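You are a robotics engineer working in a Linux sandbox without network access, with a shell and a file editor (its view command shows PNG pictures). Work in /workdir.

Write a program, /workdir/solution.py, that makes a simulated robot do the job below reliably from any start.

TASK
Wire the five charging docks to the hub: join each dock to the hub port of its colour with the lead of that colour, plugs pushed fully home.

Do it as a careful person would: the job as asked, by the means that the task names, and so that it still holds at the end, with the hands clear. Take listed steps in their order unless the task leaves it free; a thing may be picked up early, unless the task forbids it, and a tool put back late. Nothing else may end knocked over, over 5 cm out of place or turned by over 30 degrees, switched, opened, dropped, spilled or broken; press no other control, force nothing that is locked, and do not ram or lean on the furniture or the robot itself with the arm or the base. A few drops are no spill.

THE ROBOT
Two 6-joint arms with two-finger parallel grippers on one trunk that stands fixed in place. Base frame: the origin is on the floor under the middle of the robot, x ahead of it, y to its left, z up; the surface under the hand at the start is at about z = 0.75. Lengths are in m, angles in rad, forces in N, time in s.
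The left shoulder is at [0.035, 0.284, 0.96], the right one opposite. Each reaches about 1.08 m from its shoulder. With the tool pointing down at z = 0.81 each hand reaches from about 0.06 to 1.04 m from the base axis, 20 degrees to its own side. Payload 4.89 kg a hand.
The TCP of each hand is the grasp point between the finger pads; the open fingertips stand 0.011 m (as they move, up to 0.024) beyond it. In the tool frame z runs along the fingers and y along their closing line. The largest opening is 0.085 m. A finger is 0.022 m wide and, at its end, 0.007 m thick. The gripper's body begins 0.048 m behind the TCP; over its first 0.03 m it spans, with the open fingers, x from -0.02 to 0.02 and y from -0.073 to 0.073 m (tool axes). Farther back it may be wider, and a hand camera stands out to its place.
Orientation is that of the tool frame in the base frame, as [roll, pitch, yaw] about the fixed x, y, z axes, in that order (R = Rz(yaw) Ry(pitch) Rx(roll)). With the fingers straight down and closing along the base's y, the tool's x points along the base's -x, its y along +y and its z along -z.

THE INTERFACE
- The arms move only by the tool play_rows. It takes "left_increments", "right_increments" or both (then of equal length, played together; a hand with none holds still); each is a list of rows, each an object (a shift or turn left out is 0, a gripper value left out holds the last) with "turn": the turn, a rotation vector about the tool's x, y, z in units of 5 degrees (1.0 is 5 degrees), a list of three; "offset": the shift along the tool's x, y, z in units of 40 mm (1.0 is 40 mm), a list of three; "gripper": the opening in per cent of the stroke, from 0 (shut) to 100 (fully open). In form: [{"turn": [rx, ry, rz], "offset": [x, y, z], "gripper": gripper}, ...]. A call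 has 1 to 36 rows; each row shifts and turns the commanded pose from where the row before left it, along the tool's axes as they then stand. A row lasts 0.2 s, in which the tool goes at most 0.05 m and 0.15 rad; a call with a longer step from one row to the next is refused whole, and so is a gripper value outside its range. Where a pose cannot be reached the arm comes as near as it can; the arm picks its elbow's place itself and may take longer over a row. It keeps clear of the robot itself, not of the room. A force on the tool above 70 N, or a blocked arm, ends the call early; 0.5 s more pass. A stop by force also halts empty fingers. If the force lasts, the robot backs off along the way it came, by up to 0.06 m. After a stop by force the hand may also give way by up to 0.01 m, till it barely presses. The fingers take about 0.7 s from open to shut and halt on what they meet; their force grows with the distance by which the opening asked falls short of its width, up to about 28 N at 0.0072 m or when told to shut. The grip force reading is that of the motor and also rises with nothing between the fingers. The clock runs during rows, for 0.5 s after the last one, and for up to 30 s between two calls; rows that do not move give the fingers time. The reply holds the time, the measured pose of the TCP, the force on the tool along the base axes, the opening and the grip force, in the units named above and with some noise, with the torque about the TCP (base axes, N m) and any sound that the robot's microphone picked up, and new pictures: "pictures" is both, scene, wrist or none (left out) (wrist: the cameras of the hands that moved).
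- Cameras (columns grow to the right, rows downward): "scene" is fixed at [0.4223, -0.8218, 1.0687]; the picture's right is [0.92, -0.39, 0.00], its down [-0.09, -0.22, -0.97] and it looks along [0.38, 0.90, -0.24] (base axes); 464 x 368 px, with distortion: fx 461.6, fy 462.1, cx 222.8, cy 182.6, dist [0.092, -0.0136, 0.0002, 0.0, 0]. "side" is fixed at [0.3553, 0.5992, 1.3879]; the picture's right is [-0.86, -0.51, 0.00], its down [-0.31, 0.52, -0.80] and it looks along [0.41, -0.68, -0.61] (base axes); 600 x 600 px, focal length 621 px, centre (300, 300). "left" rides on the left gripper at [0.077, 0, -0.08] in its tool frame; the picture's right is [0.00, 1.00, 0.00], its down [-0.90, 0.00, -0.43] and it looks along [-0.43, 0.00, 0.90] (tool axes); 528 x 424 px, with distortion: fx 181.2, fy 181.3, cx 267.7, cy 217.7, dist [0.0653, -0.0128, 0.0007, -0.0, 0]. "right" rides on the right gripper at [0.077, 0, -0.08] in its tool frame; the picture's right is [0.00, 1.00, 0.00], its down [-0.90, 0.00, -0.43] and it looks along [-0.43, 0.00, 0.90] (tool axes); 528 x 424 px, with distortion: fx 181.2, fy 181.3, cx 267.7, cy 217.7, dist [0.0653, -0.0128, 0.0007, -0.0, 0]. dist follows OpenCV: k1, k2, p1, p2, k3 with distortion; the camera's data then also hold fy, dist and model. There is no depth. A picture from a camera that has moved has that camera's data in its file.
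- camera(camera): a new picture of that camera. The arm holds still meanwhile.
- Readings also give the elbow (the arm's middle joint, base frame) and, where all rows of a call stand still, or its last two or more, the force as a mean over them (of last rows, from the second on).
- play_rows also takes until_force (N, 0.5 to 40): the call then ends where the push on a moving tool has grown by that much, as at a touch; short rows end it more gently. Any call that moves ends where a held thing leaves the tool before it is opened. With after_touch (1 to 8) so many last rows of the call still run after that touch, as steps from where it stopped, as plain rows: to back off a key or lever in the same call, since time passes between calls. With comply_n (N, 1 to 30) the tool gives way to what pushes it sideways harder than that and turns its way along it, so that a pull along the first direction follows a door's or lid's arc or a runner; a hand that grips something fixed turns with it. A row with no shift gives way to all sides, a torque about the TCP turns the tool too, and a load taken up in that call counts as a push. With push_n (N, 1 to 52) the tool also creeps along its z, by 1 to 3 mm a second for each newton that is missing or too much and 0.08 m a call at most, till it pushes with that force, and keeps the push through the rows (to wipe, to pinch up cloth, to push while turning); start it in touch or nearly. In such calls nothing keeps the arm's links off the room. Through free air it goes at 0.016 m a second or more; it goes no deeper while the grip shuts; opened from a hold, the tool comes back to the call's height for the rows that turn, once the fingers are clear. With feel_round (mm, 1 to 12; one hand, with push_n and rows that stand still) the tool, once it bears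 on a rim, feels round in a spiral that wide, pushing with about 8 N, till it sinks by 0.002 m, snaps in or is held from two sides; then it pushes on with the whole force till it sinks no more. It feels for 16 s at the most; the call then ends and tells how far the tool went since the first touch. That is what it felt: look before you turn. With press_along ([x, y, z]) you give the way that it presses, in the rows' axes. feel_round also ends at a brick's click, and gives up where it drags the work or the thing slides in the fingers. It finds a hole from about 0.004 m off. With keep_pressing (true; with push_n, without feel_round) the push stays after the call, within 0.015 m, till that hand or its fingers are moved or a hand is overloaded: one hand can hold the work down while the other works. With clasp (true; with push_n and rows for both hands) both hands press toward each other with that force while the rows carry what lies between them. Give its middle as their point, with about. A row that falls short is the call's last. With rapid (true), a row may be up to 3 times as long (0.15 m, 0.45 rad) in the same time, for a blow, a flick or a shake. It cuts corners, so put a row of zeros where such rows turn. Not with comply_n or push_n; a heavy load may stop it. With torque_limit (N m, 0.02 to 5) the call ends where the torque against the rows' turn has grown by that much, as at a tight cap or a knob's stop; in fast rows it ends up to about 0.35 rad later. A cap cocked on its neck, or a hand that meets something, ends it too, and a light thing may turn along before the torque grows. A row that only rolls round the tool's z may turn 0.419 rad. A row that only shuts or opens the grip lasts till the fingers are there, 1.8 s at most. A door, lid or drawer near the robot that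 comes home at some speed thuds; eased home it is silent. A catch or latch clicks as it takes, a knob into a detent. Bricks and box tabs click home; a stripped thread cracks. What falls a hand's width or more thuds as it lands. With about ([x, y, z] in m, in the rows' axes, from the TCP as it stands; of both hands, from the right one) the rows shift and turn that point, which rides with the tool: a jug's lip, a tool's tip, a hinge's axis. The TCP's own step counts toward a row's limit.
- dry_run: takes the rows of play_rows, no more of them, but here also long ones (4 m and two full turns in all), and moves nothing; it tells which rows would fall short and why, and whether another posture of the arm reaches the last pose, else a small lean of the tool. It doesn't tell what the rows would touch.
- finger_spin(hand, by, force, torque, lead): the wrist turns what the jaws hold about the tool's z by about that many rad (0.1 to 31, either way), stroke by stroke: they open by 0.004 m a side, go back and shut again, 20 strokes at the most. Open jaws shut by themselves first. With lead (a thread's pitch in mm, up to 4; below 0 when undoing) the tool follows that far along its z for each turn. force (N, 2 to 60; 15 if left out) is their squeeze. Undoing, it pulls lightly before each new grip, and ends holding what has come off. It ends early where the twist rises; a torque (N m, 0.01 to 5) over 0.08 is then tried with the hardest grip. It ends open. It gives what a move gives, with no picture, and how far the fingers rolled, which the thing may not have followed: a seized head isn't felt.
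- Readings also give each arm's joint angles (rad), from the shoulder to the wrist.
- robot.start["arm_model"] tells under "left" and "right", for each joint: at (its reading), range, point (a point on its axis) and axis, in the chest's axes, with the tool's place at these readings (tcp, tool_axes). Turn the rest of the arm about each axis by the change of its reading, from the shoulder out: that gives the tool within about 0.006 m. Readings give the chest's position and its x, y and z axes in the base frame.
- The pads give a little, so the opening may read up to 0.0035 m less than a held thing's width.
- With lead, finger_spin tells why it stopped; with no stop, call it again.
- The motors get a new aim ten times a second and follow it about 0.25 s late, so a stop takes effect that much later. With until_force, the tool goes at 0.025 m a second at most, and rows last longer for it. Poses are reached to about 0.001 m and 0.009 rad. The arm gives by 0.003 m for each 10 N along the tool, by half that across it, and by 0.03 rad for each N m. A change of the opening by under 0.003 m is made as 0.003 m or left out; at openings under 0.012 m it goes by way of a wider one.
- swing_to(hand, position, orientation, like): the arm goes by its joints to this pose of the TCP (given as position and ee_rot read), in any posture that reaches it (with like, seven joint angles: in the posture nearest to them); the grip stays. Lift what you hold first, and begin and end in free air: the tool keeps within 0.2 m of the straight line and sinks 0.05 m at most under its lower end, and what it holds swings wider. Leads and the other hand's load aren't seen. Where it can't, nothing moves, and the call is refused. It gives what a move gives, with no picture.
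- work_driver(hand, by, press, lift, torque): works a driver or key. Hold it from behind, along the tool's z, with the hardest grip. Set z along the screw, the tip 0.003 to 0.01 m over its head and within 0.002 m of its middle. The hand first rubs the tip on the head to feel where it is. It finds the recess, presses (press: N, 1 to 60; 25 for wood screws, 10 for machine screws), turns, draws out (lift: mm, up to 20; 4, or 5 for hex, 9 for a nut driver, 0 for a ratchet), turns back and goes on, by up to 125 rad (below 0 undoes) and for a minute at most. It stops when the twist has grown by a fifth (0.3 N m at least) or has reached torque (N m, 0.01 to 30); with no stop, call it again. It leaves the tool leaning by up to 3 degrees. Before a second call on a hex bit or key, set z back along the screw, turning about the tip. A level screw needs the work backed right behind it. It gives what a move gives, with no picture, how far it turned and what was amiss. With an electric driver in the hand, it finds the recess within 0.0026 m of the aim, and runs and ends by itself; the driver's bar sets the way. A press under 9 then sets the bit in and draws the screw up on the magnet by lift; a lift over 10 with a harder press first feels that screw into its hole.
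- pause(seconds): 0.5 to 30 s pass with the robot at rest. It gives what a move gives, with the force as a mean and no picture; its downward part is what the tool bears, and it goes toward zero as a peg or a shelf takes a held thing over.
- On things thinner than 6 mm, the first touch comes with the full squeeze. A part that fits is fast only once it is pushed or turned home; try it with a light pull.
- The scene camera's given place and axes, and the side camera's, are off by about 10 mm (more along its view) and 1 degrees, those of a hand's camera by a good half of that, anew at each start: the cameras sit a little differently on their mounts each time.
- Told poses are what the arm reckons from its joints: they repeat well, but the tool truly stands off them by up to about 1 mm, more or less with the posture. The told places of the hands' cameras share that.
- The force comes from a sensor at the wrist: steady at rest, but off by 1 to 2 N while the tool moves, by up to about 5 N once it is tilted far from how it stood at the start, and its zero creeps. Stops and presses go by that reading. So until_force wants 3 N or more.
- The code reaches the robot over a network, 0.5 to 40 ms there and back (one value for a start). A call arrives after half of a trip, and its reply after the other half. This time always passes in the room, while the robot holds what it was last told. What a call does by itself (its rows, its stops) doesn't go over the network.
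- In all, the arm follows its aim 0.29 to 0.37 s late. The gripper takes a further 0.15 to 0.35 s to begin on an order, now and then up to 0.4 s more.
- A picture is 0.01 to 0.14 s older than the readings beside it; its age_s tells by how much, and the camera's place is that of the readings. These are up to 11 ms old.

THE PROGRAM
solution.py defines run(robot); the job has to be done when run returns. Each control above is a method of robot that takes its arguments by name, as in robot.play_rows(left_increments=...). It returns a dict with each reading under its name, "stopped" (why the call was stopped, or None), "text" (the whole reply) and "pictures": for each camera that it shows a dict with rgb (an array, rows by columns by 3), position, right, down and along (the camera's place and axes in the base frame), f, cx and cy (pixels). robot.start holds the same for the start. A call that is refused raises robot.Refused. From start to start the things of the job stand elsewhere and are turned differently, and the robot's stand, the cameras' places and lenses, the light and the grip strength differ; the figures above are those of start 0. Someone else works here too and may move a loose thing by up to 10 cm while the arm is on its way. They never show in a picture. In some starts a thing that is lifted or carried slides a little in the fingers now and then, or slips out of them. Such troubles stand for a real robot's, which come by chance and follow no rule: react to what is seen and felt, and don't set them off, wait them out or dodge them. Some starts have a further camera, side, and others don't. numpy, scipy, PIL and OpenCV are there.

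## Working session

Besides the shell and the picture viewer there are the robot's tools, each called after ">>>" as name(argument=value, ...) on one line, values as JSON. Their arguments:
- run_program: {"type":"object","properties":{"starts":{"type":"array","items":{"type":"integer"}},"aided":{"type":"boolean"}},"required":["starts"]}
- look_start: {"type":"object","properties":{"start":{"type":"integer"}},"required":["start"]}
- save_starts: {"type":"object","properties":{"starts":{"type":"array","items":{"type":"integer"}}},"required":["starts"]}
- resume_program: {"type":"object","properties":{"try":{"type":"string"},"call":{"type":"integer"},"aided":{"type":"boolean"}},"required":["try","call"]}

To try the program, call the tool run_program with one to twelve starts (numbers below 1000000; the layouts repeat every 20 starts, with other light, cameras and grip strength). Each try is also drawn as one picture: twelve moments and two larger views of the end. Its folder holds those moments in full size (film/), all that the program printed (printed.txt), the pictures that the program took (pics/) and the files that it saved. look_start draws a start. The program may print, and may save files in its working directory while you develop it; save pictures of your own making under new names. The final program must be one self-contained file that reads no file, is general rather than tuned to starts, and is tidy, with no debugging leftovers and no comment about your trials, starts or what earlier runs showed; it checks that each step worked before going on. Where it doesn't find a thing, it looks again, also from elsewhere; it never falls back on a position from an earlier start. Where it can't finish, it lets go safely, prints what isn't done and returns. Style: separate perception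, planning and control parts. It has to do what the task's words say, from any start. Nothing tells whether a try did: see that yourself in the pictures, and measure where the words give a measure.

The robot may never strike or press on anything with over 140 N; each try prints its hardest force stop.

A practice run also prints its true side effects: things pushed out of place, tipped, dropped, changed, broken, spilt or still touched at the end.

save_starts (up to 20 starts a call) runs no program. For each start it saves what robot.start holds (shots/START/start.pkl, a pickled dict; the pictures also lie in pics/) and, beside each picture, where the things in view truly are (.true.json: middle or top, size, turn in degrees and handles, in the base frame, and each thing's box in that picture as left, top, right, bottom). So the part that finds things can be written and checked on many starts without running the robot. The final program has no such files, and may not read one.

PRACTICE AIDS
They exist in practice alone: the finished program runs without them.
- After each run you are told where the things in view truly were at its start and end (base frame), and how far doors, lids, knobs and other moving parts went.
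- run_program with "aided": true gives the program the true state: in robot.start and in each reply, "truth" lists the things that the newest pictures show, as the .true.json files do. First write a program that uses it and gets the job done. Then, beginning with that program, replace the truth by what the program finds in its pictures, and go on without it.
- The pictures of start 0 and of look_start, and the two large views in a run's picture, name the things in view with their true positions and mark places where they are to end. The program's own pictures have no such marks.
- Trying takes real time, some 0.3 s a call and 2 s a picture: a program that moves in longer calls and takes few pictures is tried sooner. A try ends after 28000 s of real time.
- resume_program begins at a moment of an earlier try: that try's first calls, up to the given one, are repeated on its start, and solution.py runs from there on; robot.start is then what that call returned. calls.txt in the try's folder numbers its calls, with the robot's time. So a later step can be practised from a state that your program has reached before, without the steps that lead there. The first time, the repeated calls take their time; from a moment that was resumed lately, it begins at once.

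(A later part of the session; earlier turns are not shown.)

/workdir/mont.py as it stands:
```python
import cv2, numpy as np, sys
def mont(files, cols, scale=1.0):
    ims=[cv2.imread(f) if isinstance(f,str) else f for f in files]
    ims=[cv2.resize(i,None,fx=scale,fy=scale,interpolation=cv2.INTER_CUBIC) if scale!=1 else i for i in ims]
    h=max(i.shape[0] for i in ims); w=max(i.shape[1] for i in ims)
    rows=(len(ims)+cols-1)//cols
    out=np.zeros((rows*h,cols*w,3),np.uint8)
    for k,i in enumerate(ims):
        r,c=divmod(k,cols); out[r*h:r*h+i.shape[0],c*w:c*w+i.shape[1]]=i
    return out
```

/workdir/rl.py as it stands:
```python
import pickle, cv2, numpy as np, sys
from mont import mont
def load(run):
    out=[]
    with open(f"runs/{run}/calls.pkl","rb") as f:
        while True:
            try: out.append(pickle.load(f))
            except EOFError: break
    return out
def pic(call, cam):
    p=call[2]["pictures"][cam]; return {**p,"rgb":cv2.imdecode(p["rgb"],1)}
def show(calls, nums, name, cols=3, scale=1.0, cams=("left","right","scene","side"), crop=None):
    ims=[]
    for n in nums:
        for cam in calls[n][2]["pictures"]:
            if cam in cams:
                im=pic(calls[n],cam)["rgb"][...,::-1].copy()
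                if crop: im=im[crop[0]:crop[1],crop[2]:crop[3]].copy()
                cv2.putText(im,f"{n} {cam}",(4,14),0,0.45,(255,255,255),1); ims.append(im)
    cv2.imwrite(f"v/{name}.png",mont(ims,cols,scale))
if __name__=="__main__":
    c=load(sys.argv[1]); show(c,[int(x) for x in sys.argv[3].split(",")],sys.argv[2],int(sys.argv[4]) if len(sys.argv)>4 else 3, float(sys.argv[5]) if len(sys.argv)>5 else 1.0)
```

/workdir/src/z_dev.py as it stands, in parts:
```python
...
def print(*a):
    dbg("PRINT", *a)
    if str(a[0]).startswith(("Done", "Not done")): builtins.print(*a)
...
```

```bash
cd /workdir; grep -v "  locate\|  cord\|  grip\|STOP\|  short\|HEARD snap" runs/009_start0/log.txt | cut -c1-330 | sed 's/ | y/ y/g' | awk '{ if ($3=="SURVEY") print substr($0,1,260); else print substr($0,1,200)}' | head -130; python3 vb.py 009_start0
```

```text
[16 37] calib 46 (array([-1.6,  2.8,  8.6,  3. , -2.7, -8. ]), 8, array([899.4, 788. ]))
[30 69] calib 56 (array([-6.3, -5.5,  3.3, -6.4, -4.1,  4.1]), 9, array([899.5, 786.8]))
[36 84] SURVEY 12 r490 (799 52 3 y1 p-1 r-1 f0.11) (797 122 3 y1 p0 r-1 f0.14) | o480 (846 -6 3 y4 p-1 r-0 f0.11) (843 -75 3 y0 p-0 r-3 f0.10) y480 (852 -198 3 y-15 p0 r1 f0.06) (866 -129 3 y-10 p-0 r-5 f0.09) | g485 (750 -261 4 y39 p-1 r-0 f0.09) (794 -316 4 
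[36 84] CARRY small red (797.0 121.7 753.0 y0.9 p0.0 r-1.4) left tilt0 open22 -> port (849.7 229.4 753.0 y15.3 p-0.0 r0.0)
[45 109]   slid False [0.1 0.3] (824.7 273.9 813.5 y0.3 p0.2 r-0.1) T(825 274 814 y0 t90 h9)
[57 123]   push True 878.3:3 879.3:6 880.1:7 880.6:9 882.4:10 883.4:11* 884.8:12 884.8:16 lat [1.2 2.7]
[62 132]   seat ('red', 'small') -0.3 f0.10 T(900 275 788 y0 t89 h9)
[68 145] SURVEY 12 r490 (799 48 4 y-33 p-2 r-2 f0.11) P | o480 (846 -6 4 y4 p-1 r-1 f0.11) (843 -74 4 y0 p-0 r-3 f0.10) y480 (852 -198 3 y-16 p0 r2 f0.06) (866 -129 3 y-10 p-0 r-4 f0.08) | g485 (750 -261 4 y39 p-1 r2 f0.09) (794 -315 4 y39 p-1 r-4 f0.07) | b48
[68 145] CARRY wide red (799.3 48.4 753.7 y-33.1 p-1.9 r-2.4) right tilt5 open26 -> port (839.5 29.4 753.0 y-21.1 p0.0 r0.0)
[76 170]   slid False [-0.7 -0.1] (825.3 -45.1 814.1 y-0.1 p-0.2 r0.2) T(825 -44 815 y0 t90 h9)
[90 186]   push True 874.4:3 875.1:4 875.9:6 876.9:9 877.9:12 878.5:14 879.7:15 879.8:19 882.9:12* 883.5:19 883.6:22 lat [-2.3  3.6]
[95 194]   seat ('red', 'wide') -0.9 f0.07 T(900 -45 788 y0 t89 h9)
[101 210] SURVEY 12 o485 (846 -6 4 y4 p-1 r-0 f0.12) (843 -75 3 y0 p-0 r-3 f0.11) y480 (852 -199 3 y-16 p-0 r1 f0.06) (866 -130 3 y-10 p-0 r-3 f0.08) | g480 (750 -261 3 y39 p-1 r1 f0.09) (794 -316 3 y39 p-1 r-4 f0.07) | b480 (734 228 4 y-13 p-1 r0 f0.09) (750 
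[101 210] CARRY small yellow (866.4 -129.5 753.0 y-10.3 p-0.1 r-2.9) left tilt15 open22 -> port (849.6 129.4 753.0 y27.9 p-0.0 r0.0)
[111 241]   slid False [-0.4  0.3] (824.7 184.7 813.5 y0.0 p0.1 r0.0) T(825 185 814 y0 t90 h8)
[124 256]   push True 872.7:6 873.3:7 874.1:11 874.2:13 875.6:15 875.7:19 875.8:23 879.0:17* 879.4:21 lat [0.8 2.5]
[129 264]   seat ('yellow', 'small') -0.8 f0.11 T(900 185 788 y0 t89 h9)
[135 278] SURVEY 12 o475 (823 -24 3 y-73 p0 r0 finf) (822 -21 3 y-72 p0 r0 finf) y490 (825 -162 3 y-67 p-2 r-3 f0.07) P | g480 (750 -261 3 y39 p-0 r1 f0.09) (794 -316 3 y39 p-0 r-3 f0.07) | b480 (734 228 4 y-13 p-1 r1 f0.09) (750 296 4 y-13 p-0 r2 f0.09) X r>o
[135 278] CARRY wide yellow (824.6 -162.2 753.5 y-67.2 p-1.7 r-3.0) right tilt10 open26 -> port (849.5 -80.6 753.0 y-22.7 p0.0 r0.0)
[143 304]   slid False [-0.1  0. ] (824.8 -6.5 813.3 y0.0 p0.1 r0.2) T(825 -6 814 y0 t90 h9)
[155 320]   push True 873.5:3 874.1:5 875.2:8 875.7:10 876.4:12 878.0:15 878.1:16 878.2:20 882.1:14* 882.1:19 lat [-2.9  3.3]
[160 328]   seat ('yellow', 'wide') -0.7 f0.06 T(900 -5 788 y0 t89 h9)
[166 342] SURVEY 12 o480 (827 -20 3 y-63 p0 r0 finf) (824 -22 3 y-70 p0 r0 finf) | g480 (750 -261 4 y39 p-1 r0 f0.09) (794 -316 4 y39 p-1 r-5 f0.08) | b480 (734 228 4 y-13 p-1 r-0 f0.09) (750 296 4 y-13 p-0 r1 f0.09) X r>o r>o y>r y>r y>o y>o o>y y>o o>y y>o
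[166 342] CARRY wide green (750.1 -261.2 753.6 y38.7 p-0.8 r0.1) right tilt0 open26 -> port (849.4 -190.6 753.0 y11.2 p-0.0 r0.0)
[174 367]   slid False [0.  0.1] (825.2 -165.3 812.7 y-0.1 p0.2 r0.1) T(825 -165 814 y0 t90 h9)
[187 382]   push True 876.0:2 877.1:5 877.6:6 878.4:10 879.4:11 879.8:13 882.3:12 884.3:9* 884.6:13 884.7:18 lat [-1.1  4.2]
[192 390]   seat ('green', 'wide') -0.4 f0.07 T(900 -165 788 y0 t89 h9)
[198 405] SURVEY 12 o480 (825 -18 3 y-68 p0 r0 finf) (817 -26 9 y-73 p0 r0 finf) | g485 P (803 -326 3 y-16 p-0 r-0 f0.08) | b485 (734 228 4 y-13 p-1 r0 f0.09) (750 296 4 y-13 p-1 r2 f0.09) X r>o r>o y>r y>r y>o o>y y>o o>y y>o y>o
[198 405] CARRY small green (803.0 -325.6 752.8 y-16.5 p-0.1 r-0.5) right tilt0 open22 -> port (849.3 -290.6 753.0 y-10.7 p0.0 r0.0)
[206 428]   slid False [0.3 0.1] (823.6 -265.8 812.6 y-0.3 p0.2 r0.1) T(824 -265 814 y0 t90 h9)
[217 441]   push True 878.3:2 878.7:6 879.2:8 880.2:10 881.8:10 883.3:12* 884.1:14 884.1:17 lat [-1.9  3.9]
[222 449]   seat ('green', 'small') -0.6 f0.08 T(900 -265 788 y0 t89 h9)
[228 465] SURVEY 12 o495 (817 -25 9 y-75 p0 r0 finf) (830 -22 3 y-61 p0 r0 finf) | b480 (734 228 4 y-13 p-1 r-0 f0.09) (750 296 4 y-13 p-0 r3 f0.09) X r>o r>o y>r y>r y>o o>y y>o o>y y>o y>o
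[228 465] DRAW orange right (698.1 118.0 750.9 y-8.2 p0.0 r0.0) by [ -66.2 -246.3] lift 0.01
[249 522] SURVEY 12 o475 (620 0 4 y108 p-3 r3 f0.12) (719 21 4 y105 p5 r0 f0.14) | b480 (734 228 4 y-13 p-1 r0 f0.09) (750 296 4 y-13 p-0 r2 f0.09) X y>r y>r y>o o>y o>g
[249 522] DRAW orange right (685.2 -121.4 751.5 y45.5 p-0.0 r0.0) by [-65.  -37.5] lift 0.01
[280 597] SURVEY 36 o475 (624 -27 2 y78 p-1 r4 f0.09) (733 -40 3 y59 p1 r4 f0.08) | b485 (734 228 4 y-13 p-1 r3 f0.08) (750 296 4 y-13 p-0 r8 f0.08) X y>r y>r
[280 597] CARRY small orange (732.7 -40.4 752.8 y58.9 p0.8 r4.1) right tilt0 open22 -> port (849.3 -310.6 753.0 y-24.0 p0.0 r0.0)
[289 633]   slid False [-0.1 -0. ] (823.9 -355.3 812.6 y0.2 p0.1 r-0.1) T(796 -355 814 y180 t89 h10)
[300 647]   push True 878.1:3 879.4:5 879.9:7 880.7:10 882.1:11 883.6:10 884.2:12* 885.1:16 885.1:20 lat [0.  6.1]
[305 654]   seat ('orange', 'small') -1.3 f0.09 T(872 -355 789 y180 t88 h9)
[323 699] SURVEY 36 o265 - P | b480 (734 228 4 y-13 p-1 r3 f0.08) (750 296 4 y-13 p-1 r1 f0.08) X y>r y>r
[323 699] DRAW orange right (768.4 -284.5 760.3 y-58.0 p0.0 r0.0) by [-29.    7.8] lift 0.035
[333 725] PRINT orange lead: the lead is caught
[355 779] SURVEY 36 o255 (689 -253 3 y174 p-0 r0 finf) P | b480 (734 228 4 y-13 p-1 r5 f0.08) (750 296 4 y-13 p-1 r1 f0.09) X y>r y>r
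[355 779] DRAW orange right (785.4 -311.3 765.7 y-39.3 p0.0 r0.0) by [ 60.1 103.9] lift 0.035
[365 806] PRINT orange lead: the lead is caught
[387 858] SURVEY 36 o275 - P | b485 (734 228 4 y-13 p-1 r4 f0.08) (750 296 4 y-13 p-1 r-2 f0.09) X y>r y>r o>g
[387 858] DRAW orange right (787.3 -289.7 772.4 y-33.4 p0.0 r0.0) by [-57.9  15.6] lift 0.035
[397 881] PRINT orange lead: the lead is caught
[419 933] SURVEY 36 o260 (686 -253 3 y-177 p0 r0 finf) P | b480 (734 228 4 y-13 p-1 r4 f0.08) (750 296 4 y-13 p-0 r-2 f0.08) X y>r y>r
[419 933] DRAW orange right (789.9 -295.3 772.1 y-35.0 p0.0 r0.0) by [52.6 90.9] lift 0.035
[429 957] PRINT orange lead: the lead is caught
[451 1010] SURVEY 36 o215 (655 -81 4 y117 p-1 r2 f0.09) - | b480 (734 228 4 y-13 p-1 r4 f0.08) (749 296 4 y-13 p-0 r-3 f0.09) X y>r y>r o>g o>g
[451 1010] CARRY wide blue (733.7 227.6 754.5 y-13.2 p-0.6 r4.4) right tilt15 open26 -> port (849.5 -80.6 753.0 y-28.6 p0.0 r0.0)
[460 1048]   slid False [ 0.2 -0. ] (824.3 -86.1 812.3 y-0.1 p0.2 r0.3) T(824 -85 813 y0 t90 h9)
[473 1063]   push True 870.1:3 871.0:5 872.0:7 872.8:10 873.0:12 874.1:12 875.4:16 877.8:11* 878.3:15 879.1:18 879.2:22 lat [-1.7  6.4]
[478 1071]   seat ('blue', 'wide') -0.7 f0.08 T(900 -85 788 y0 t90 h8)
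[496 1117] SURVEY 36 o220 (655 -81 3 y117 p-1 r0 f0.08) - | b490 P (745 286 4 y85 p-1 r-4 f0.10) X y>r y>r o>g o>g b>y b>y
[496 1117] CARRY small blue (745.2 286.1 754.1 y84.9 p-1.3 r-4.2) left tilt0 open22 -> port (849.6 99.4 753.0 y15.9 p-0.0 r0.0)
[506 1148]   slid False [-5.6 -1.1] (822.9 93.5 816.2 y-0.6 p-0.9 r-0.7) T(821 94 815 y0 t96 h14)
[520 1164]   push True 878.9:0 880.5:1 881.5:4 881.9:7 882.0:10 882.1:14 882.4:21 884.9:17 885.0:20 887.5:17* 887.6:21 lat [3.8 0.6]
[525 1172]   seat ('blue', 'small') 1.7 f0.10 T(899 95 786 y0 t96 h13)
[525 1172] PRINT blue lead: the plug is not home
[546 1217] SURVEY 36 o220 (655 -81 3 y117 p-1 r4 f0.08) - X y>r y>r b>r o>g o>g b>y
[548 1227]   seat ('blue', 'small') 1.9 f0.10 T(899 95 786 y0 t96 h13)
[548 1227] CARRY small blue (897.6 94.1 786.7 y-0.0 p0.0 r0.0) left tilt0 open22 -> port (849.6 99.4 753.0 y15.9 p-0.0 r0.0)
[556 1240] HEARD pop
[558 1245]   slid False [21.   0.6] (825.3 94.2 812.9 y-0.5 p-1.1 r-0.6) T(827 95 812 y0 t96 h12)
[569 1258]   push True 878.4:4 878.9:8 878.8:13 878.9:16 880.7:16 882.1:15 884.6:15* 884.8:20 lat [3.8 1.7]
[574 1266]   seat ('blue', 'small') 0.6 f0.10 T(899 95 787 y0 t94 h12)
[592 1313] SURVEY 36 o405 (655 -81 4 y117 p-2 r2 f0.09) (655 -81 4 y117 p-2 r2 f0.09) X y>r y>r b>r o>g o>g o>g o>g b>y
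[594 1325]   seat ('orange', 'small') 0.8 f0.28 T(871 -346 788 y162 t91 h9)
[594 1325] DRAW orange right (713.4 -262.9 756.1 y89.3 p-0.0 r0.0) by [-77.9  45.1] lift 0.01
[598 1334] PRINT orange lead: something is in the fingers' way
[619 1386] SURVEY 36 o215 (655 -81 4 y117 p-1 r4 f0.09) - X y>r y>r b>r o>g o>g b>y
[637 1435] SURVEY 36 o220 (655 -81 4 y117 p-2 r-0 f0.08) - X y>r y>r b>r o>g o>g b>y
[655 1485] SURVEY 36 o215 (655 -81 4 y117 p-2 r1 f0.09) - X y>r y>r b>r o>g o>g b>y
[657 1496] PRINT Not done, plugs not home: wide orange
[657 1496] real 1503 cpu 218
```

View /workdir/v/a.png

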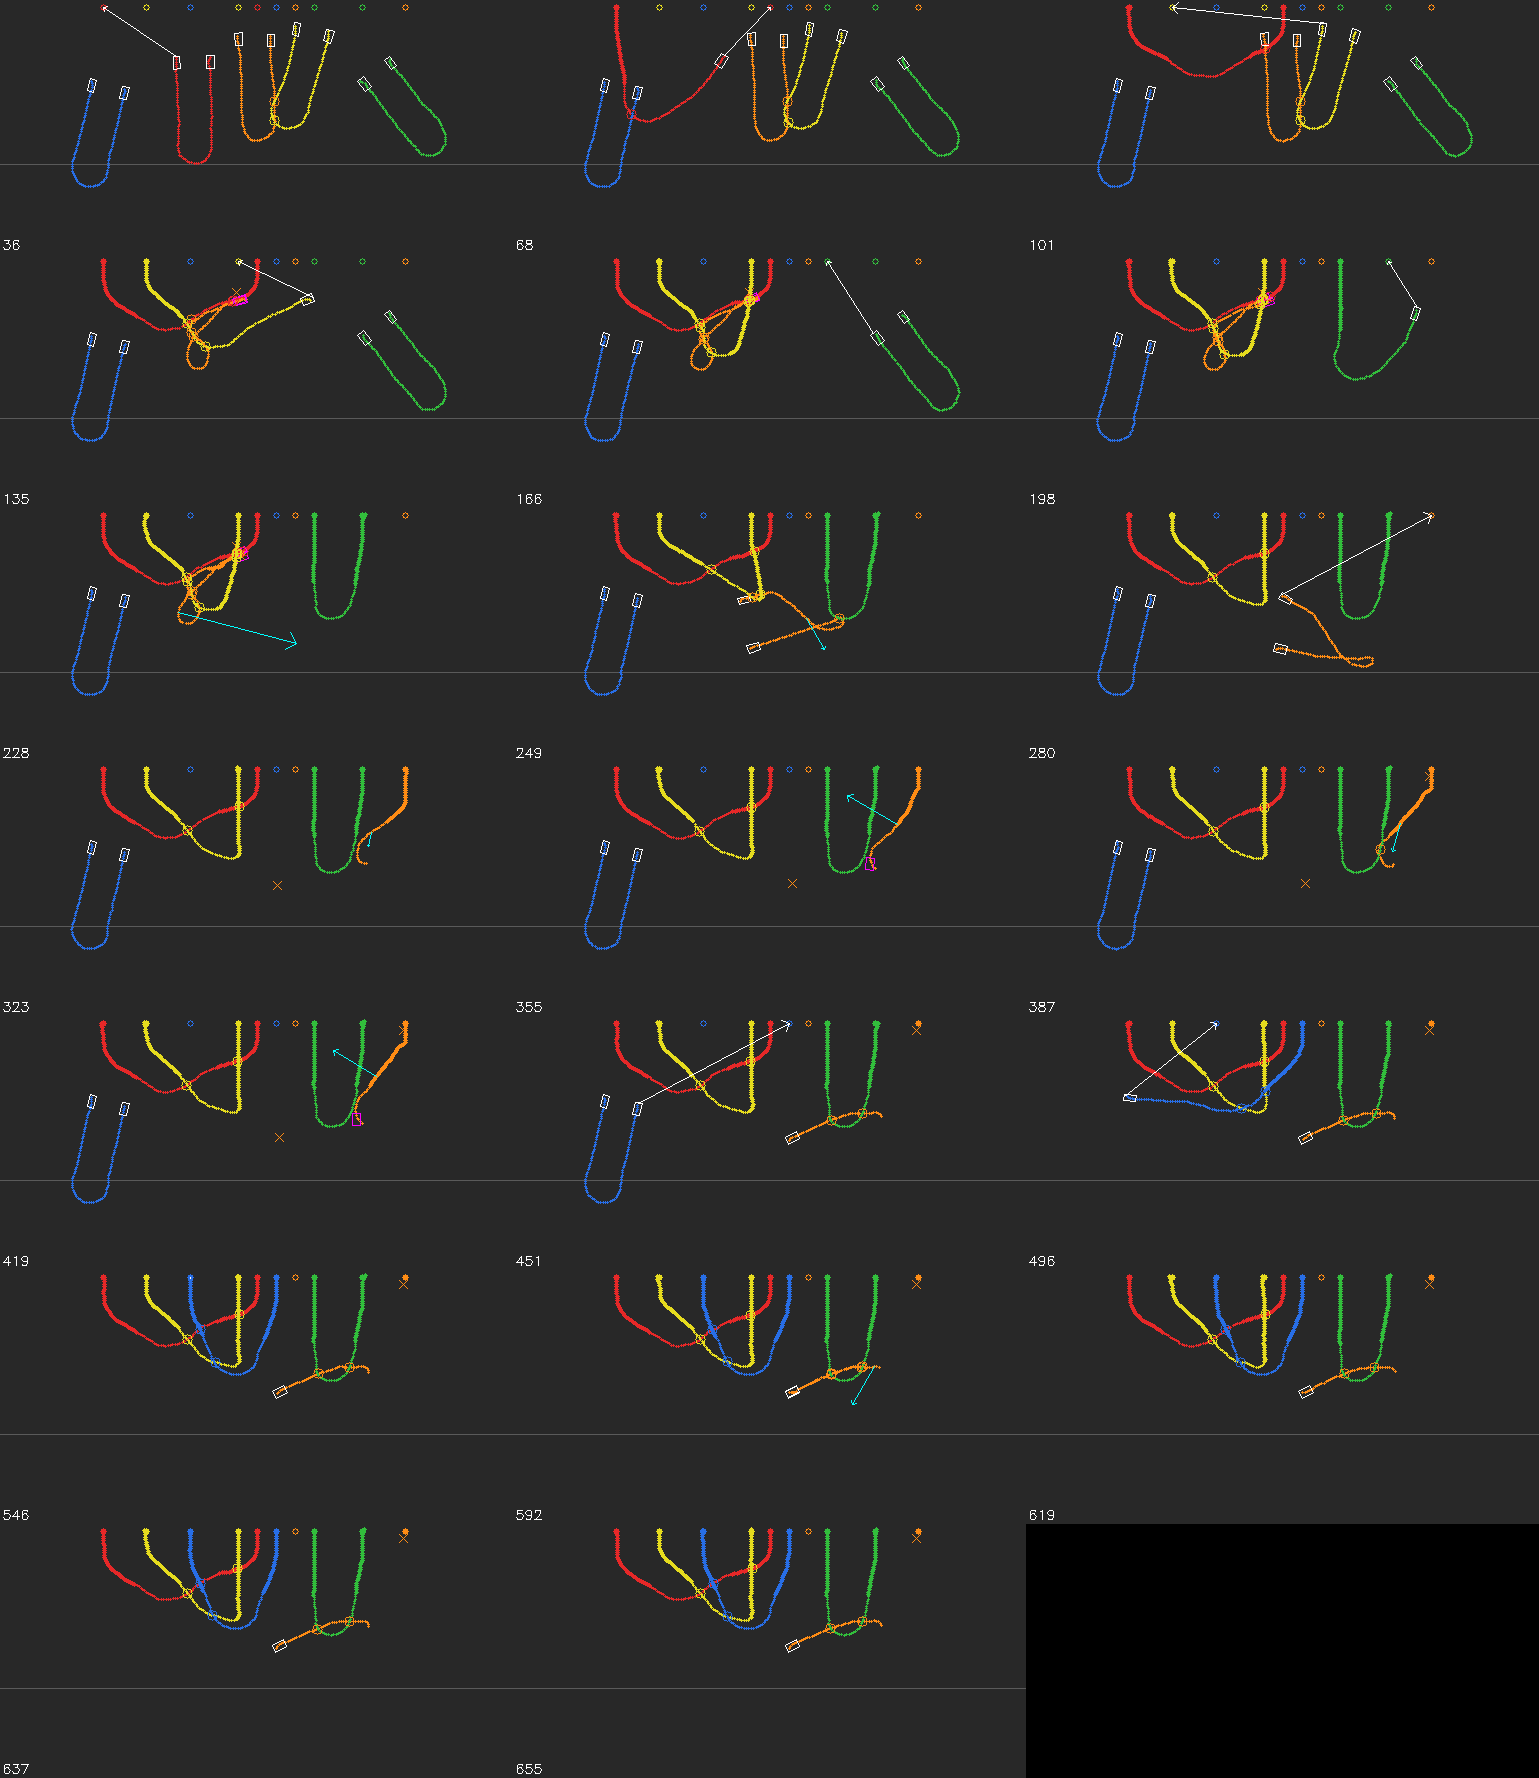

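```bash
cd /workdir; cat > lg.sh <<'E'
#!/bin/bash
# short log: only what is unusual
grep -v "  locate\|  cord [0-9-]\|  grip\|STOP\|  short\|HEARD snap\|calib" runs/$1/log.txt | sed 's/ | y/ y/g' | awk '
$3=="SURVEY" { if ($4!=12) print $1,"SURVEY",$4; next }
$3=="push" { if ($4!="True") print substr($0,1,170); next }
$3=="slid" { gsub(/[\[\]]/," "); if ($4=="True" || $5>1.5 || $5<-1.5 || $6>1 || $6<-1) print $0; next }
$3=="seat" { if ($6=="None" || $6>0.3) print; next }
$3=="CARRY" { print $1,$3,$4,$5,$6,$7,$8,$9,$10,$11,$12,$13,$16; next }
{ print substr($0,1,150) }'
E
chmod +x lg.sh; for s in 1 2 9; do echo == $s; ./lg.sh 009_start$s; done; python3 vb.py 009_start9 0 700
```

```text
== 1
[36 CARRY small orange (851.9 -96.0 754.5 y9.1 p-0.6 r-4.1) right tilt0 port
[68 CARRY wide orange (829.2 -33.4 755.1 y65.4 p-1.6 r0.9) right tilt0 port
[100 CARRY small red (734.4 14.3 754.5 y-5.7 p-0.4 r1.5) left tilt0 port
[134 CARRY wide red (730.4 -84.9 756.7 y-83.2 p-6.2 r10.8) right tilt5 port
 142 301    slid False  -0.2 -1.1  (824.5 -46.0 814.5 y-0.1 p-0.1 r0.1) T(826 -46 813 y0 t88 h11)
[164 336] DRAW yellow right (637.4 -220.9 752.2 y23.0 p-0.0 r0.0) by [-65.   37.5] lift 0.01
[184 CARRY small yellow (752.2 -105.1 754.4 y17.6 p-0.7 r-1.6) left tilt0 port
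[217 CARRY wide yellow (718.1 -175.6 755.2 y-89.2 p-1.6 r-3.1) right tilt10 port
[250 CARRY wide green (681.7 -275.4 755.1 y35.5 p-1.7 r4.1) right tilt0 port
[283 CARRY small green (732.0 -350.8 754.3 y-46.7 p-0.4 r-2.8) right tilt0 port
[317 641] DRAW blue left (762.2 255.0 751.9 y-1.1 p0.0 r0.0) by [-43.5  11.6] lift 0.01
[337 CARRY wide blue (812.4 260.7 754.2 y-3.0 p-0.2 r-0.5) left tilt0 spot
[356 CARRY wide blue (850.0 59.9 754.4 y-26.9 p0.5 r-1.4) right tilt10 port
[388 CARRY small blue (837.2 291.9 755.5 y61.3 p-0.4 r-1.9) left tilt0 port
[427 869]   seat ('red', 'small') 1.1 f0.11 T(899 275 787 y0 t94 h12)
[435 887]   seat ('red', 'small') 0.4 f0.10 T(899 275 787 y0 t94 h12)
[447 911]   seat ('red', 'small') 0.6 f0.10 T(899 275 787 y0 t94 h12)
[448 914] PRINT Done: all ten plugs are home.
[448 914] real 918 cpu 52
== 2
[36 79] DRAW blue left (639.0 206.6 753.8 y-18.0 p0.0 r0.0) by [-58.   15.5] lift 0.035
[55 119] DRAW blue left (578.6 158.5 752.0 y-14.3 p0.0 r0.0) by [  0. -60.] lift 0.035
[74 158] DRAW blue left (536.5 99.3 741.5 y10.6 p-0.0 r0.0) by [52. 30.] lift 0.035
[94 202] DRAW blue left (607.4 129.7 755.0 y11.2 p-0.0 r0.0) by [ 37.5 -64.9] lift 0.035
[114 244] DRAW blue left (644.1 70.8 753.8 y21.3 p-0.0 r0.0) by [ 67.5 116.9] lift 0.035
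[133 CARRY wide blue (816.3 113.7 755.0 y-3.4 p-0.4 r0.9) right tilt5 port
[166 CARRY small blue (685.7 219.6 754.8 y81.0 p0.9 r1.1) left tilt0 port
 175 378    slid False  -0.5  1.4  (824.9 95.6 813.5 y0.3 p0.1 r0.3) T(823 95 813 y1 t89 h9)
[198 412] DRAW red left (737.6 89.7 752.9 y-6.4 p0.0 r0.0) by [-65.   37.5] lift 0.01
[217 CARRY small red (849.7 152.8 755.4 y-4.4 p-0.1 r4.0) left tilt0 port
[250 CARRY wide red (777.9 94.2 755.4 y-29.0 p-0.5 r3.9) right tilt5 port
[282 CARRY small yellow (857.1 -202.8 755.5 y-21.8 p-0.8 r2.5) right tilt0 spot
[301 CARRY small yellow (790.6 -150.0 755.2 y5.2 p-0.8 r1.4) left tilt5 port
[334 CARRY wide yellow (795.4 -193.3 756.1 y-61.1 p-2.4 r8.0) right tilt10 port
[367 CARRY wide green (817.4 -324.4 755.5 y34.7 p-0.7 r-5.3) right tilt0 port
[399 CARRY small green (861.6 -387.5 755.1 y-20.9 p-1.3 r1.6) right tilt0 port
[432 872] DRAW orange left (602.2 34.8 751.7 y46.1 p-0.0 r0.0) by [-159.4  -42.7] lift 0.01
[452 CARRY small orange (647.2 -59.2 755.1 y-0.2 p2.6 r2.2) right tilt0 port
[485 CARRY wide orange (663.9 -10.7 755.7 y97.1 p-2.8 r1.4) right tilt0 port
[515 1040]   seat ('green', 'wide') 0.5 f0.14 T(900 -165 788 y0 t90 h9)
[517 1042]   seat ('blue', 'wide') 0.5 f0.10 T(900 -85 788 y0 t91 h9)
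[524 1058] PRINT Done: all ten plugs are home.
[524 1058] real 1092 cpu 64
== 9
[36 CARRY small yellow (821.9 -184.1 754.7 y27.5 p-0.7 r-2.4) right tilt0 spot
[55 CARRY small yellow (837.3 2.5 756.1 y58.4 p2.3 r6.3) left tilt0 port
[87 194] DRAW yellow left (800.2 -13.9 758.7 y84.7 p-0.0 r0.0) by [  0. 210.] lift 0.01
[107 240] DRAW yellow left (783.7 63.0 760.1 y-54.9 p0.0 r0.0) by [-23.3  86.9] lift 0.01
[128 CARRY wide yellow (834.2 66.0 756.7 y-41.6 p2.4 r-8.5) left tilt10 port
[133 297] PRINT yellow lead: something is in the fingers' way
[154 SURVEY 36
[154 349] DRAW yellow left (745.0 153.1 755.1 y-60.0 p0.0 r0.0) by [-45.   77.9] lift 0.01
[187 SURVEY 36
[187 432] DRAW yellow left (789.8 272.4 761.2 y-28.8 p0.0 r0.0) by [  58.2 -217.3] lift 0.01
[208 490] DRAW yellow left (799.3 171.8 757.4 y-36.0 p0.0 r0.0) by [ 45.  -77.9] lift 0.01
[227 534] DRAW yellow left (799.5 148.7 757.5 y-16.7 p0.0 r0.0) by [-62.1 231.8] lift 0.01
[260 SURVEY 36
[260 625] DRAW yellow left (741.2 392.8 778.3 y-46.7 p0.0 r0.0) by [103.9  60. ] lift 0.01
[281 CARRY wide yellow (777.4 410.9 762.9 y-129.6 p-16.6 r-1.9) left tilt0 spot
[312 SURVEY 36
[312 CARRY wide yellow (846.7 34.3 755.9 y-1.0 p-0.4 r-1.2) left tilt10 port
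[352 SURVEY 24
[352 862] DRAW red left (564.9 23.8 752.7 y22.5 p-0.0 r0.0) by [-52.  30.] lift 0.035
[378 SURVEY 24
[378 CARRY small red (673.4 121.0 755.5 y19.6 p-1.6 r4.6) left tilt0 port
[415 SURVEY 24
[415 CARRY wide red (712.2 86.3 755.7 y-6.2 p-0.9 r-2.0) right tilt5 port
[422 1024] PRINT red lead: the plug is not where it was seen
[431 1043] DRAW red left (667.0 226.0 754.3 y-63.6 p0.0 r0.0) by [-15.5 -58. ] lift 0.035
[463 SURVEY 36
[463 CARRY wide red (721.8 42.3 755.9 y-67.8 p-1.6 r-9.3) right tilt5 port
[509 SURVEY 36
[509 1233] DRAW orange left (734.6 79.5 752.1 y-33.2 p0.0 r0.0) by [-63.6 -63.6] lift 0.01
[535 SURVEY 24
[535 CARRY small orange (730.8 275.7 755.2 y85.6 p-2.0 r-4.3) left tilt0 spot
[560 SURVEY 24
[560 CARRY small orange (809.8 -39.6 756.6 y-15.1 p-1.4 r4.2) right tilt0 port
[599 SURVEY 24
[599 CARRY wide orange (698.3 10.9 756.8 y94.3 p-2.9 r-1.0) right tilt0 port
[641 SURVEY 24
[641 1551] DRAW green left (697.4 435.2 752.8 y-18.9 p0.0 r0.0) by [-74.2  74.2] lift 0.035
[662 1602] DRAW green left (592.4 441.3 753.2 y-24.7 p0.0 r0.0) by [-52. -30.] lift 0.035
[681 CARRY small green (709.5 356.5 755.4 y-50.3 p-1.6 r11.8) left tilt0 spot
[702 1710] DRAW green left (721.8 84.6 752.5 y-34.2 p0.0 r0.0) by [-84.9 -84.9] lift 0.01
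[721 CARRY small green (790.9 -60.1 755.0 y-50.8 p-1.5 r1.6) right tilt0 port
[753 CARRY wide green (710.4 96.9 756.8 y78.1 p-3.4 r-6.1) right tilt0 port
[789 1896] DRAW blue left (665.8 241.5 752.1 y20.4 p-0.0 r0.0) by [-11.6  43.5] lift 0.035
[809 CARRY wide blue (800.4 296.2 755.5 y37.6 p-1.1 r3.9) left tilt0 spot
[814 1952] PRINT blue lead: something is in the fingers' way
[823 CARRY wide blue (800.5 296.2 755.2 y37.5 p-1.0 r-2.1) left tilt0 spot
[830 1984] PRINT blue lead: something is in the fingers' way
[839 CARRY wide blue (800.4 296.2 755.0 y37.4 p-0.9 r1.8) left tilt0 spot
[844 2013] PRINT blue lead: something is in the fingers' way
[853 CARRY wide blue (800.3 296.3 755.4 y37.4 p-1.7 r1.7) left tilt0 spot
[858 2042] PRINT blue lead: something is in the fingers' way
[867 CARRY wide blue (800.5 296.6 755.3 y37.6 p-1.8 r-0.4) left tilt0 spot
[872 2074] PRINT blue lead: something is in the fingers' way
[881 CARRY wide blue (800.5 296.3 754.9 y37.4 p-1.0 r1.6) left tilt0 spot
[886 2105] PRINT blue lead: something is in the fingers' way
[895 2122] DRAW blue left (602.0 258.2 752.3 y36.3 p-0.0 r0.0) by [-45.   0.] lift 0.035
[914 CARRY wide blue (771.4 288.5 754.6 y21.2 p-0.5 r2.7) left tilt0 spot
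[933 CARRY wide blue (749.5 201.0 754.8 y-9.0 p-0.9 r-3.1) right tilt10 port
[964 2272]   seat ('blue', 'wide') 0.5 f0.12 T(900 -84 788 y-2 t90 h9)
[970 CARRY small blue (720.7 282.4 756.4 y91.3 p-3.2 r0.8) left tilt0 port
 980 2313    slid False  -5.9 -0.2  (824.3 94.5 814.0 y0.1 p0.3 r0.4) T(820 95 814 y0 t90 h9)
[1002 2342]   seat ('blue', 'small') 0.4 f0.11 T(899 95 787 y0 t92 h11)
[1008 2354]   seat ('blue', 'wide') 0.4 f0.10 T(900 -84 788 y-2 t90 h9)
[1015 2369] PRINT Done: all ten plugs are home.
[1015 2369] real 2599 cpu 323
```

View /workdir/v/a.png

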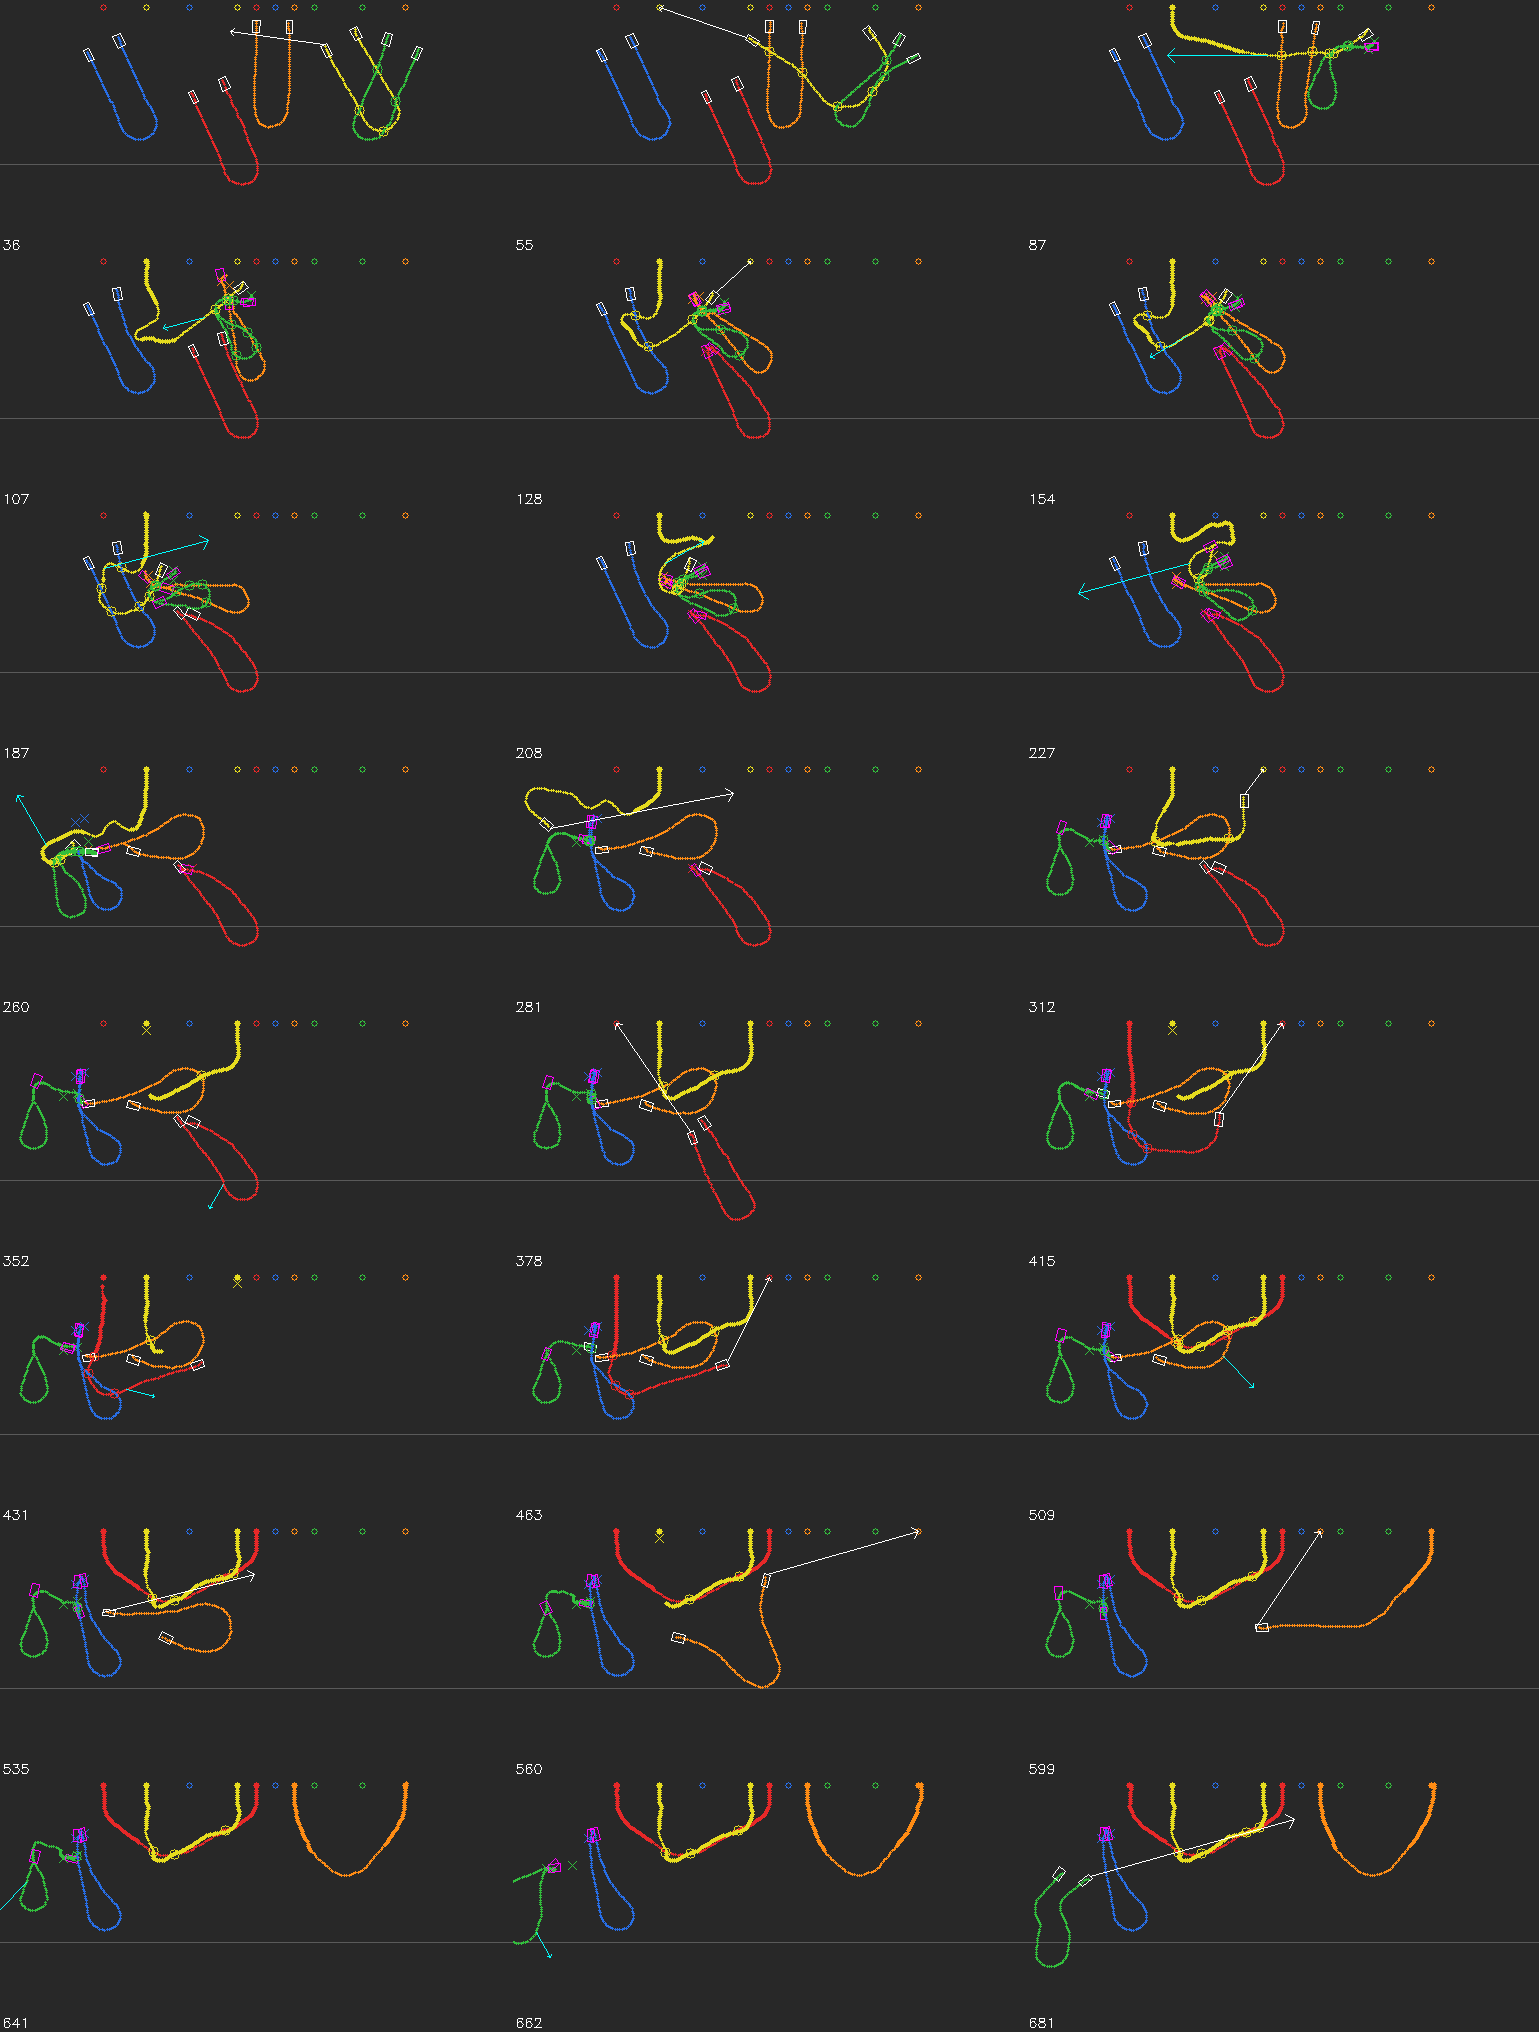

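```bash
cd /workdir; awk '{n=substr($1,2)+0} n>=809 && n<=830' runs/009_start9/log.txt | grep -v SURVEY | cut -c1-190; grep "seat ('red', 'small')" runs/009_start1/log.txt; awk '{n=substr($1,2)+0} n>=970 && n<=1002' runs/009_start9/log.txt | grep -v SURVEY | cut -c1-190;  awk '{n=substr($1,2)+0} n>=496 && n<=506' runs/009_start0/log.txt | grep -v SURVEY | cut -c1-190
python3 - <<'E'
from rl import *
c=load("009_start9"); ims=[]
for n in range(809,815): print(n,c[n][0],c[n][2]["left_position"],c[n][2]["left_ft_force"],c[n][2]["stopped"] and c[n][2]["stopped"][:30],list(c[n][2]["pictures"]))
def crop(c,n,h,box=(190,330,198,338)):
    im=cv2.resize(pic(c[n],h)["rgb"][box[0]:box[1],box[2]:box[3],::-1],None,fx=2.2,fy=2.2,interpolation=cv2.INTER_CUBIC); cv2.putText(im,str(n),(4,14),0,0.5,(255,255,255)); return im
for n in range(970,981):
    if "left" in c[n][2]["pictures"] and n>972: ims.append(crop(c,n,"left"))
ims=ims[-2:]
ims.append(cv2.resize(pic(c[[n for n in range(810,814) if c[n][2]["pictures"]][0]],"left")["rgb"][60:340,128:408,::-1],(308,308)))
c=load("009_start0")
ims+=[crop(c,n,"left") for n in range(499,507) if "left" in c[n][2]["pictures"]][-2:]
cv2.imwrite("v/b.png",mont(ims,5))
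E
python3 vb.py 009_start2 0 170
```

```text
[809 1941] CARRY wide blue (800.4 296.2 755.5 | y37.6 p-1.1 r3.9) left tilt0 open22 -> spot (749.6 200.0 754.4 | y-8.2 p0.0 r0.0)
[811 1947]   locate (800.7 296.7 754.4 | y37.4 p-0.0 r0.0) f0.10 T(800 297 754 | y37 t90 h8) w22.1
[814 1952] STOP stopped in row 6 (left hand): the force on the tool changed by as much as w [[0.4, -2.1, 1.3], [0.4, 1.0, 0.1]]
[814 1952] PRINT blue lead: something is in the fingers' way
[823 1970] CARRY wide blue (800.5 296.2 755.2 | y37.5 p-1.0 r-2.1) left tilt0 open22 -> spot (819.6 110.0 754.4 | y-15.7 p0.0 r0.0)
[825 1978]   locate (801.0 296.5 754.4 | y37.3 p-0.0 r0.0) f0.09 T(800 297 754 | y37 t90 h8) w22.8
[830 1984] STOP stopped in row 7 (left hand): the force on the tool changed by as much as w [[-0.2, -1.7, 0.8], [0.1, 0.6, 0.5]]
[830 1984] PRINT blue lead: something is in the fingers' way
[128 264]   seat ('red', 'small') -1.0 f0.10 T(900 275 788 | y0 t89 h9)
[427 869]   seat ('red', 'small') 1.1 f0.11 T(899 275 787 | y0 t94 h12)
[435 887]   seat ('red', 'small') 0.4 f0.10 T(899 275 787 | y0 t94 h12)
[447 911]   seat ('red', 'small') 0.6 f0.10 T(899 275 787 | y0 t94 h12)
[970 2286] CARRY small blue (720.7 282.4 756.4 | y91.3 p-3.2 r0.8) left tilt0 open22 -> port (849.6 150.0 754.4 | y20.2 p-0.0 r0.0)
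[972 2292]   locate (720.7 284.0 754.4 | y90.6 p-0.0 r0.0) f0.11 T(721 283 754 | y91 t90 h8) w21.8
[976 2298]   locate (720.5 286.9 754.4 | y90.9 p-0.0 r0.0) f0.22 T(721 283 754 | y91 t90 h8) w21.8
[977 2299]   locate (720.4 287.3 754.4 | y91.0 p-0.0 r0.0) f0.22 T(721 283 754 | y91 t90 h8) w21.8
[978 2301]   grip 12.9
[980 2313]   slid False [-5.9 -0.2] (824.3 94.5 814.0 | y0.1 p0.3 r0.4) T(820 95 814 | y0 t90 h9)
[992 2328] HEARD snap
[994 2329]   push True 879.9:1 881.9:-0 882.4:2 883.9:4 884.2:6 885.0:8 886.3:10 887.1:10 888.9:13* 888.9:15 889.0:24 lat [2.7 2.2]
[997 2334] STOP stopped in row 5 (left hand): the force on the tool changed by as much as w [[0.2, -1.6, 0.0], [0.0, 0.6, -0.2]]
[998 2335] STOP stopped in row 3 (left hand): the force on the tool changed by as much as w [[-1.1, -2.6, -0.5], [0.0, 0.5, -0.2]]
[999 2336] STOP stopped in row 4 (left hand): the force on the tool changed by as much as w [[1.0, -0.1, 1.5], [0.0, 0.5, -0.1]]
[1002 2342]   seat ('blue', 'small') 0.4 f0.11 T(899 95 787 | y0 t92 h11)
[496 1117] CARRY small blue (745.2 286.1 754.1 | y84.9 p-1.3 r-4.2) left tilt0 open22 -> port (849.6 99.4 753.0 | y15.9 p-0.0 r0.0)
[499 1128]   locate (744.6 289.9 754.1 | y85.0 p-0.0 r0.0) f0.20 T(745 287 754 | y85 t90 h8) w21.6
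[503 1135]   locate (744.7 288.6 754.1 | y84.8 p-0.0 r0.0) f0.19 T(745 287 754 | y85 t90 h8) w21.6
[504 1136]   grip 13.1
[506 1148]   slid False [-5.6 -1.1] (822.9 93.5 816.2 | y-0.6 p-0.9 r-0.7) T(821 94 815 | y0 t96 h14)
809 play_rows [0.6495, 0.05, 0.9107] [0.5, -1.6, -0.1] None ['right', 'left']
810 play_rows [0.6493, 0.0499, 0.9106] [0.4, -1.7, -0.4] None []
811 play_rows [0.7886, 0.2868, 0.8384] [0.6, -1.8, 0.3] None ['left']
812 play_rows [0.789, 0.2878, 0.8237] [0.8, -1.8, -0.2] None []
813 play_rows [0.7889, 0.2874, 0.7863] [-0.2, -1.7, -0.2] None []
814 play_rows [0.7889, 0.2878, 0.7823] [0.4, -2.1, 1.3] stopped in row 6 (left hand):  ['left']
```

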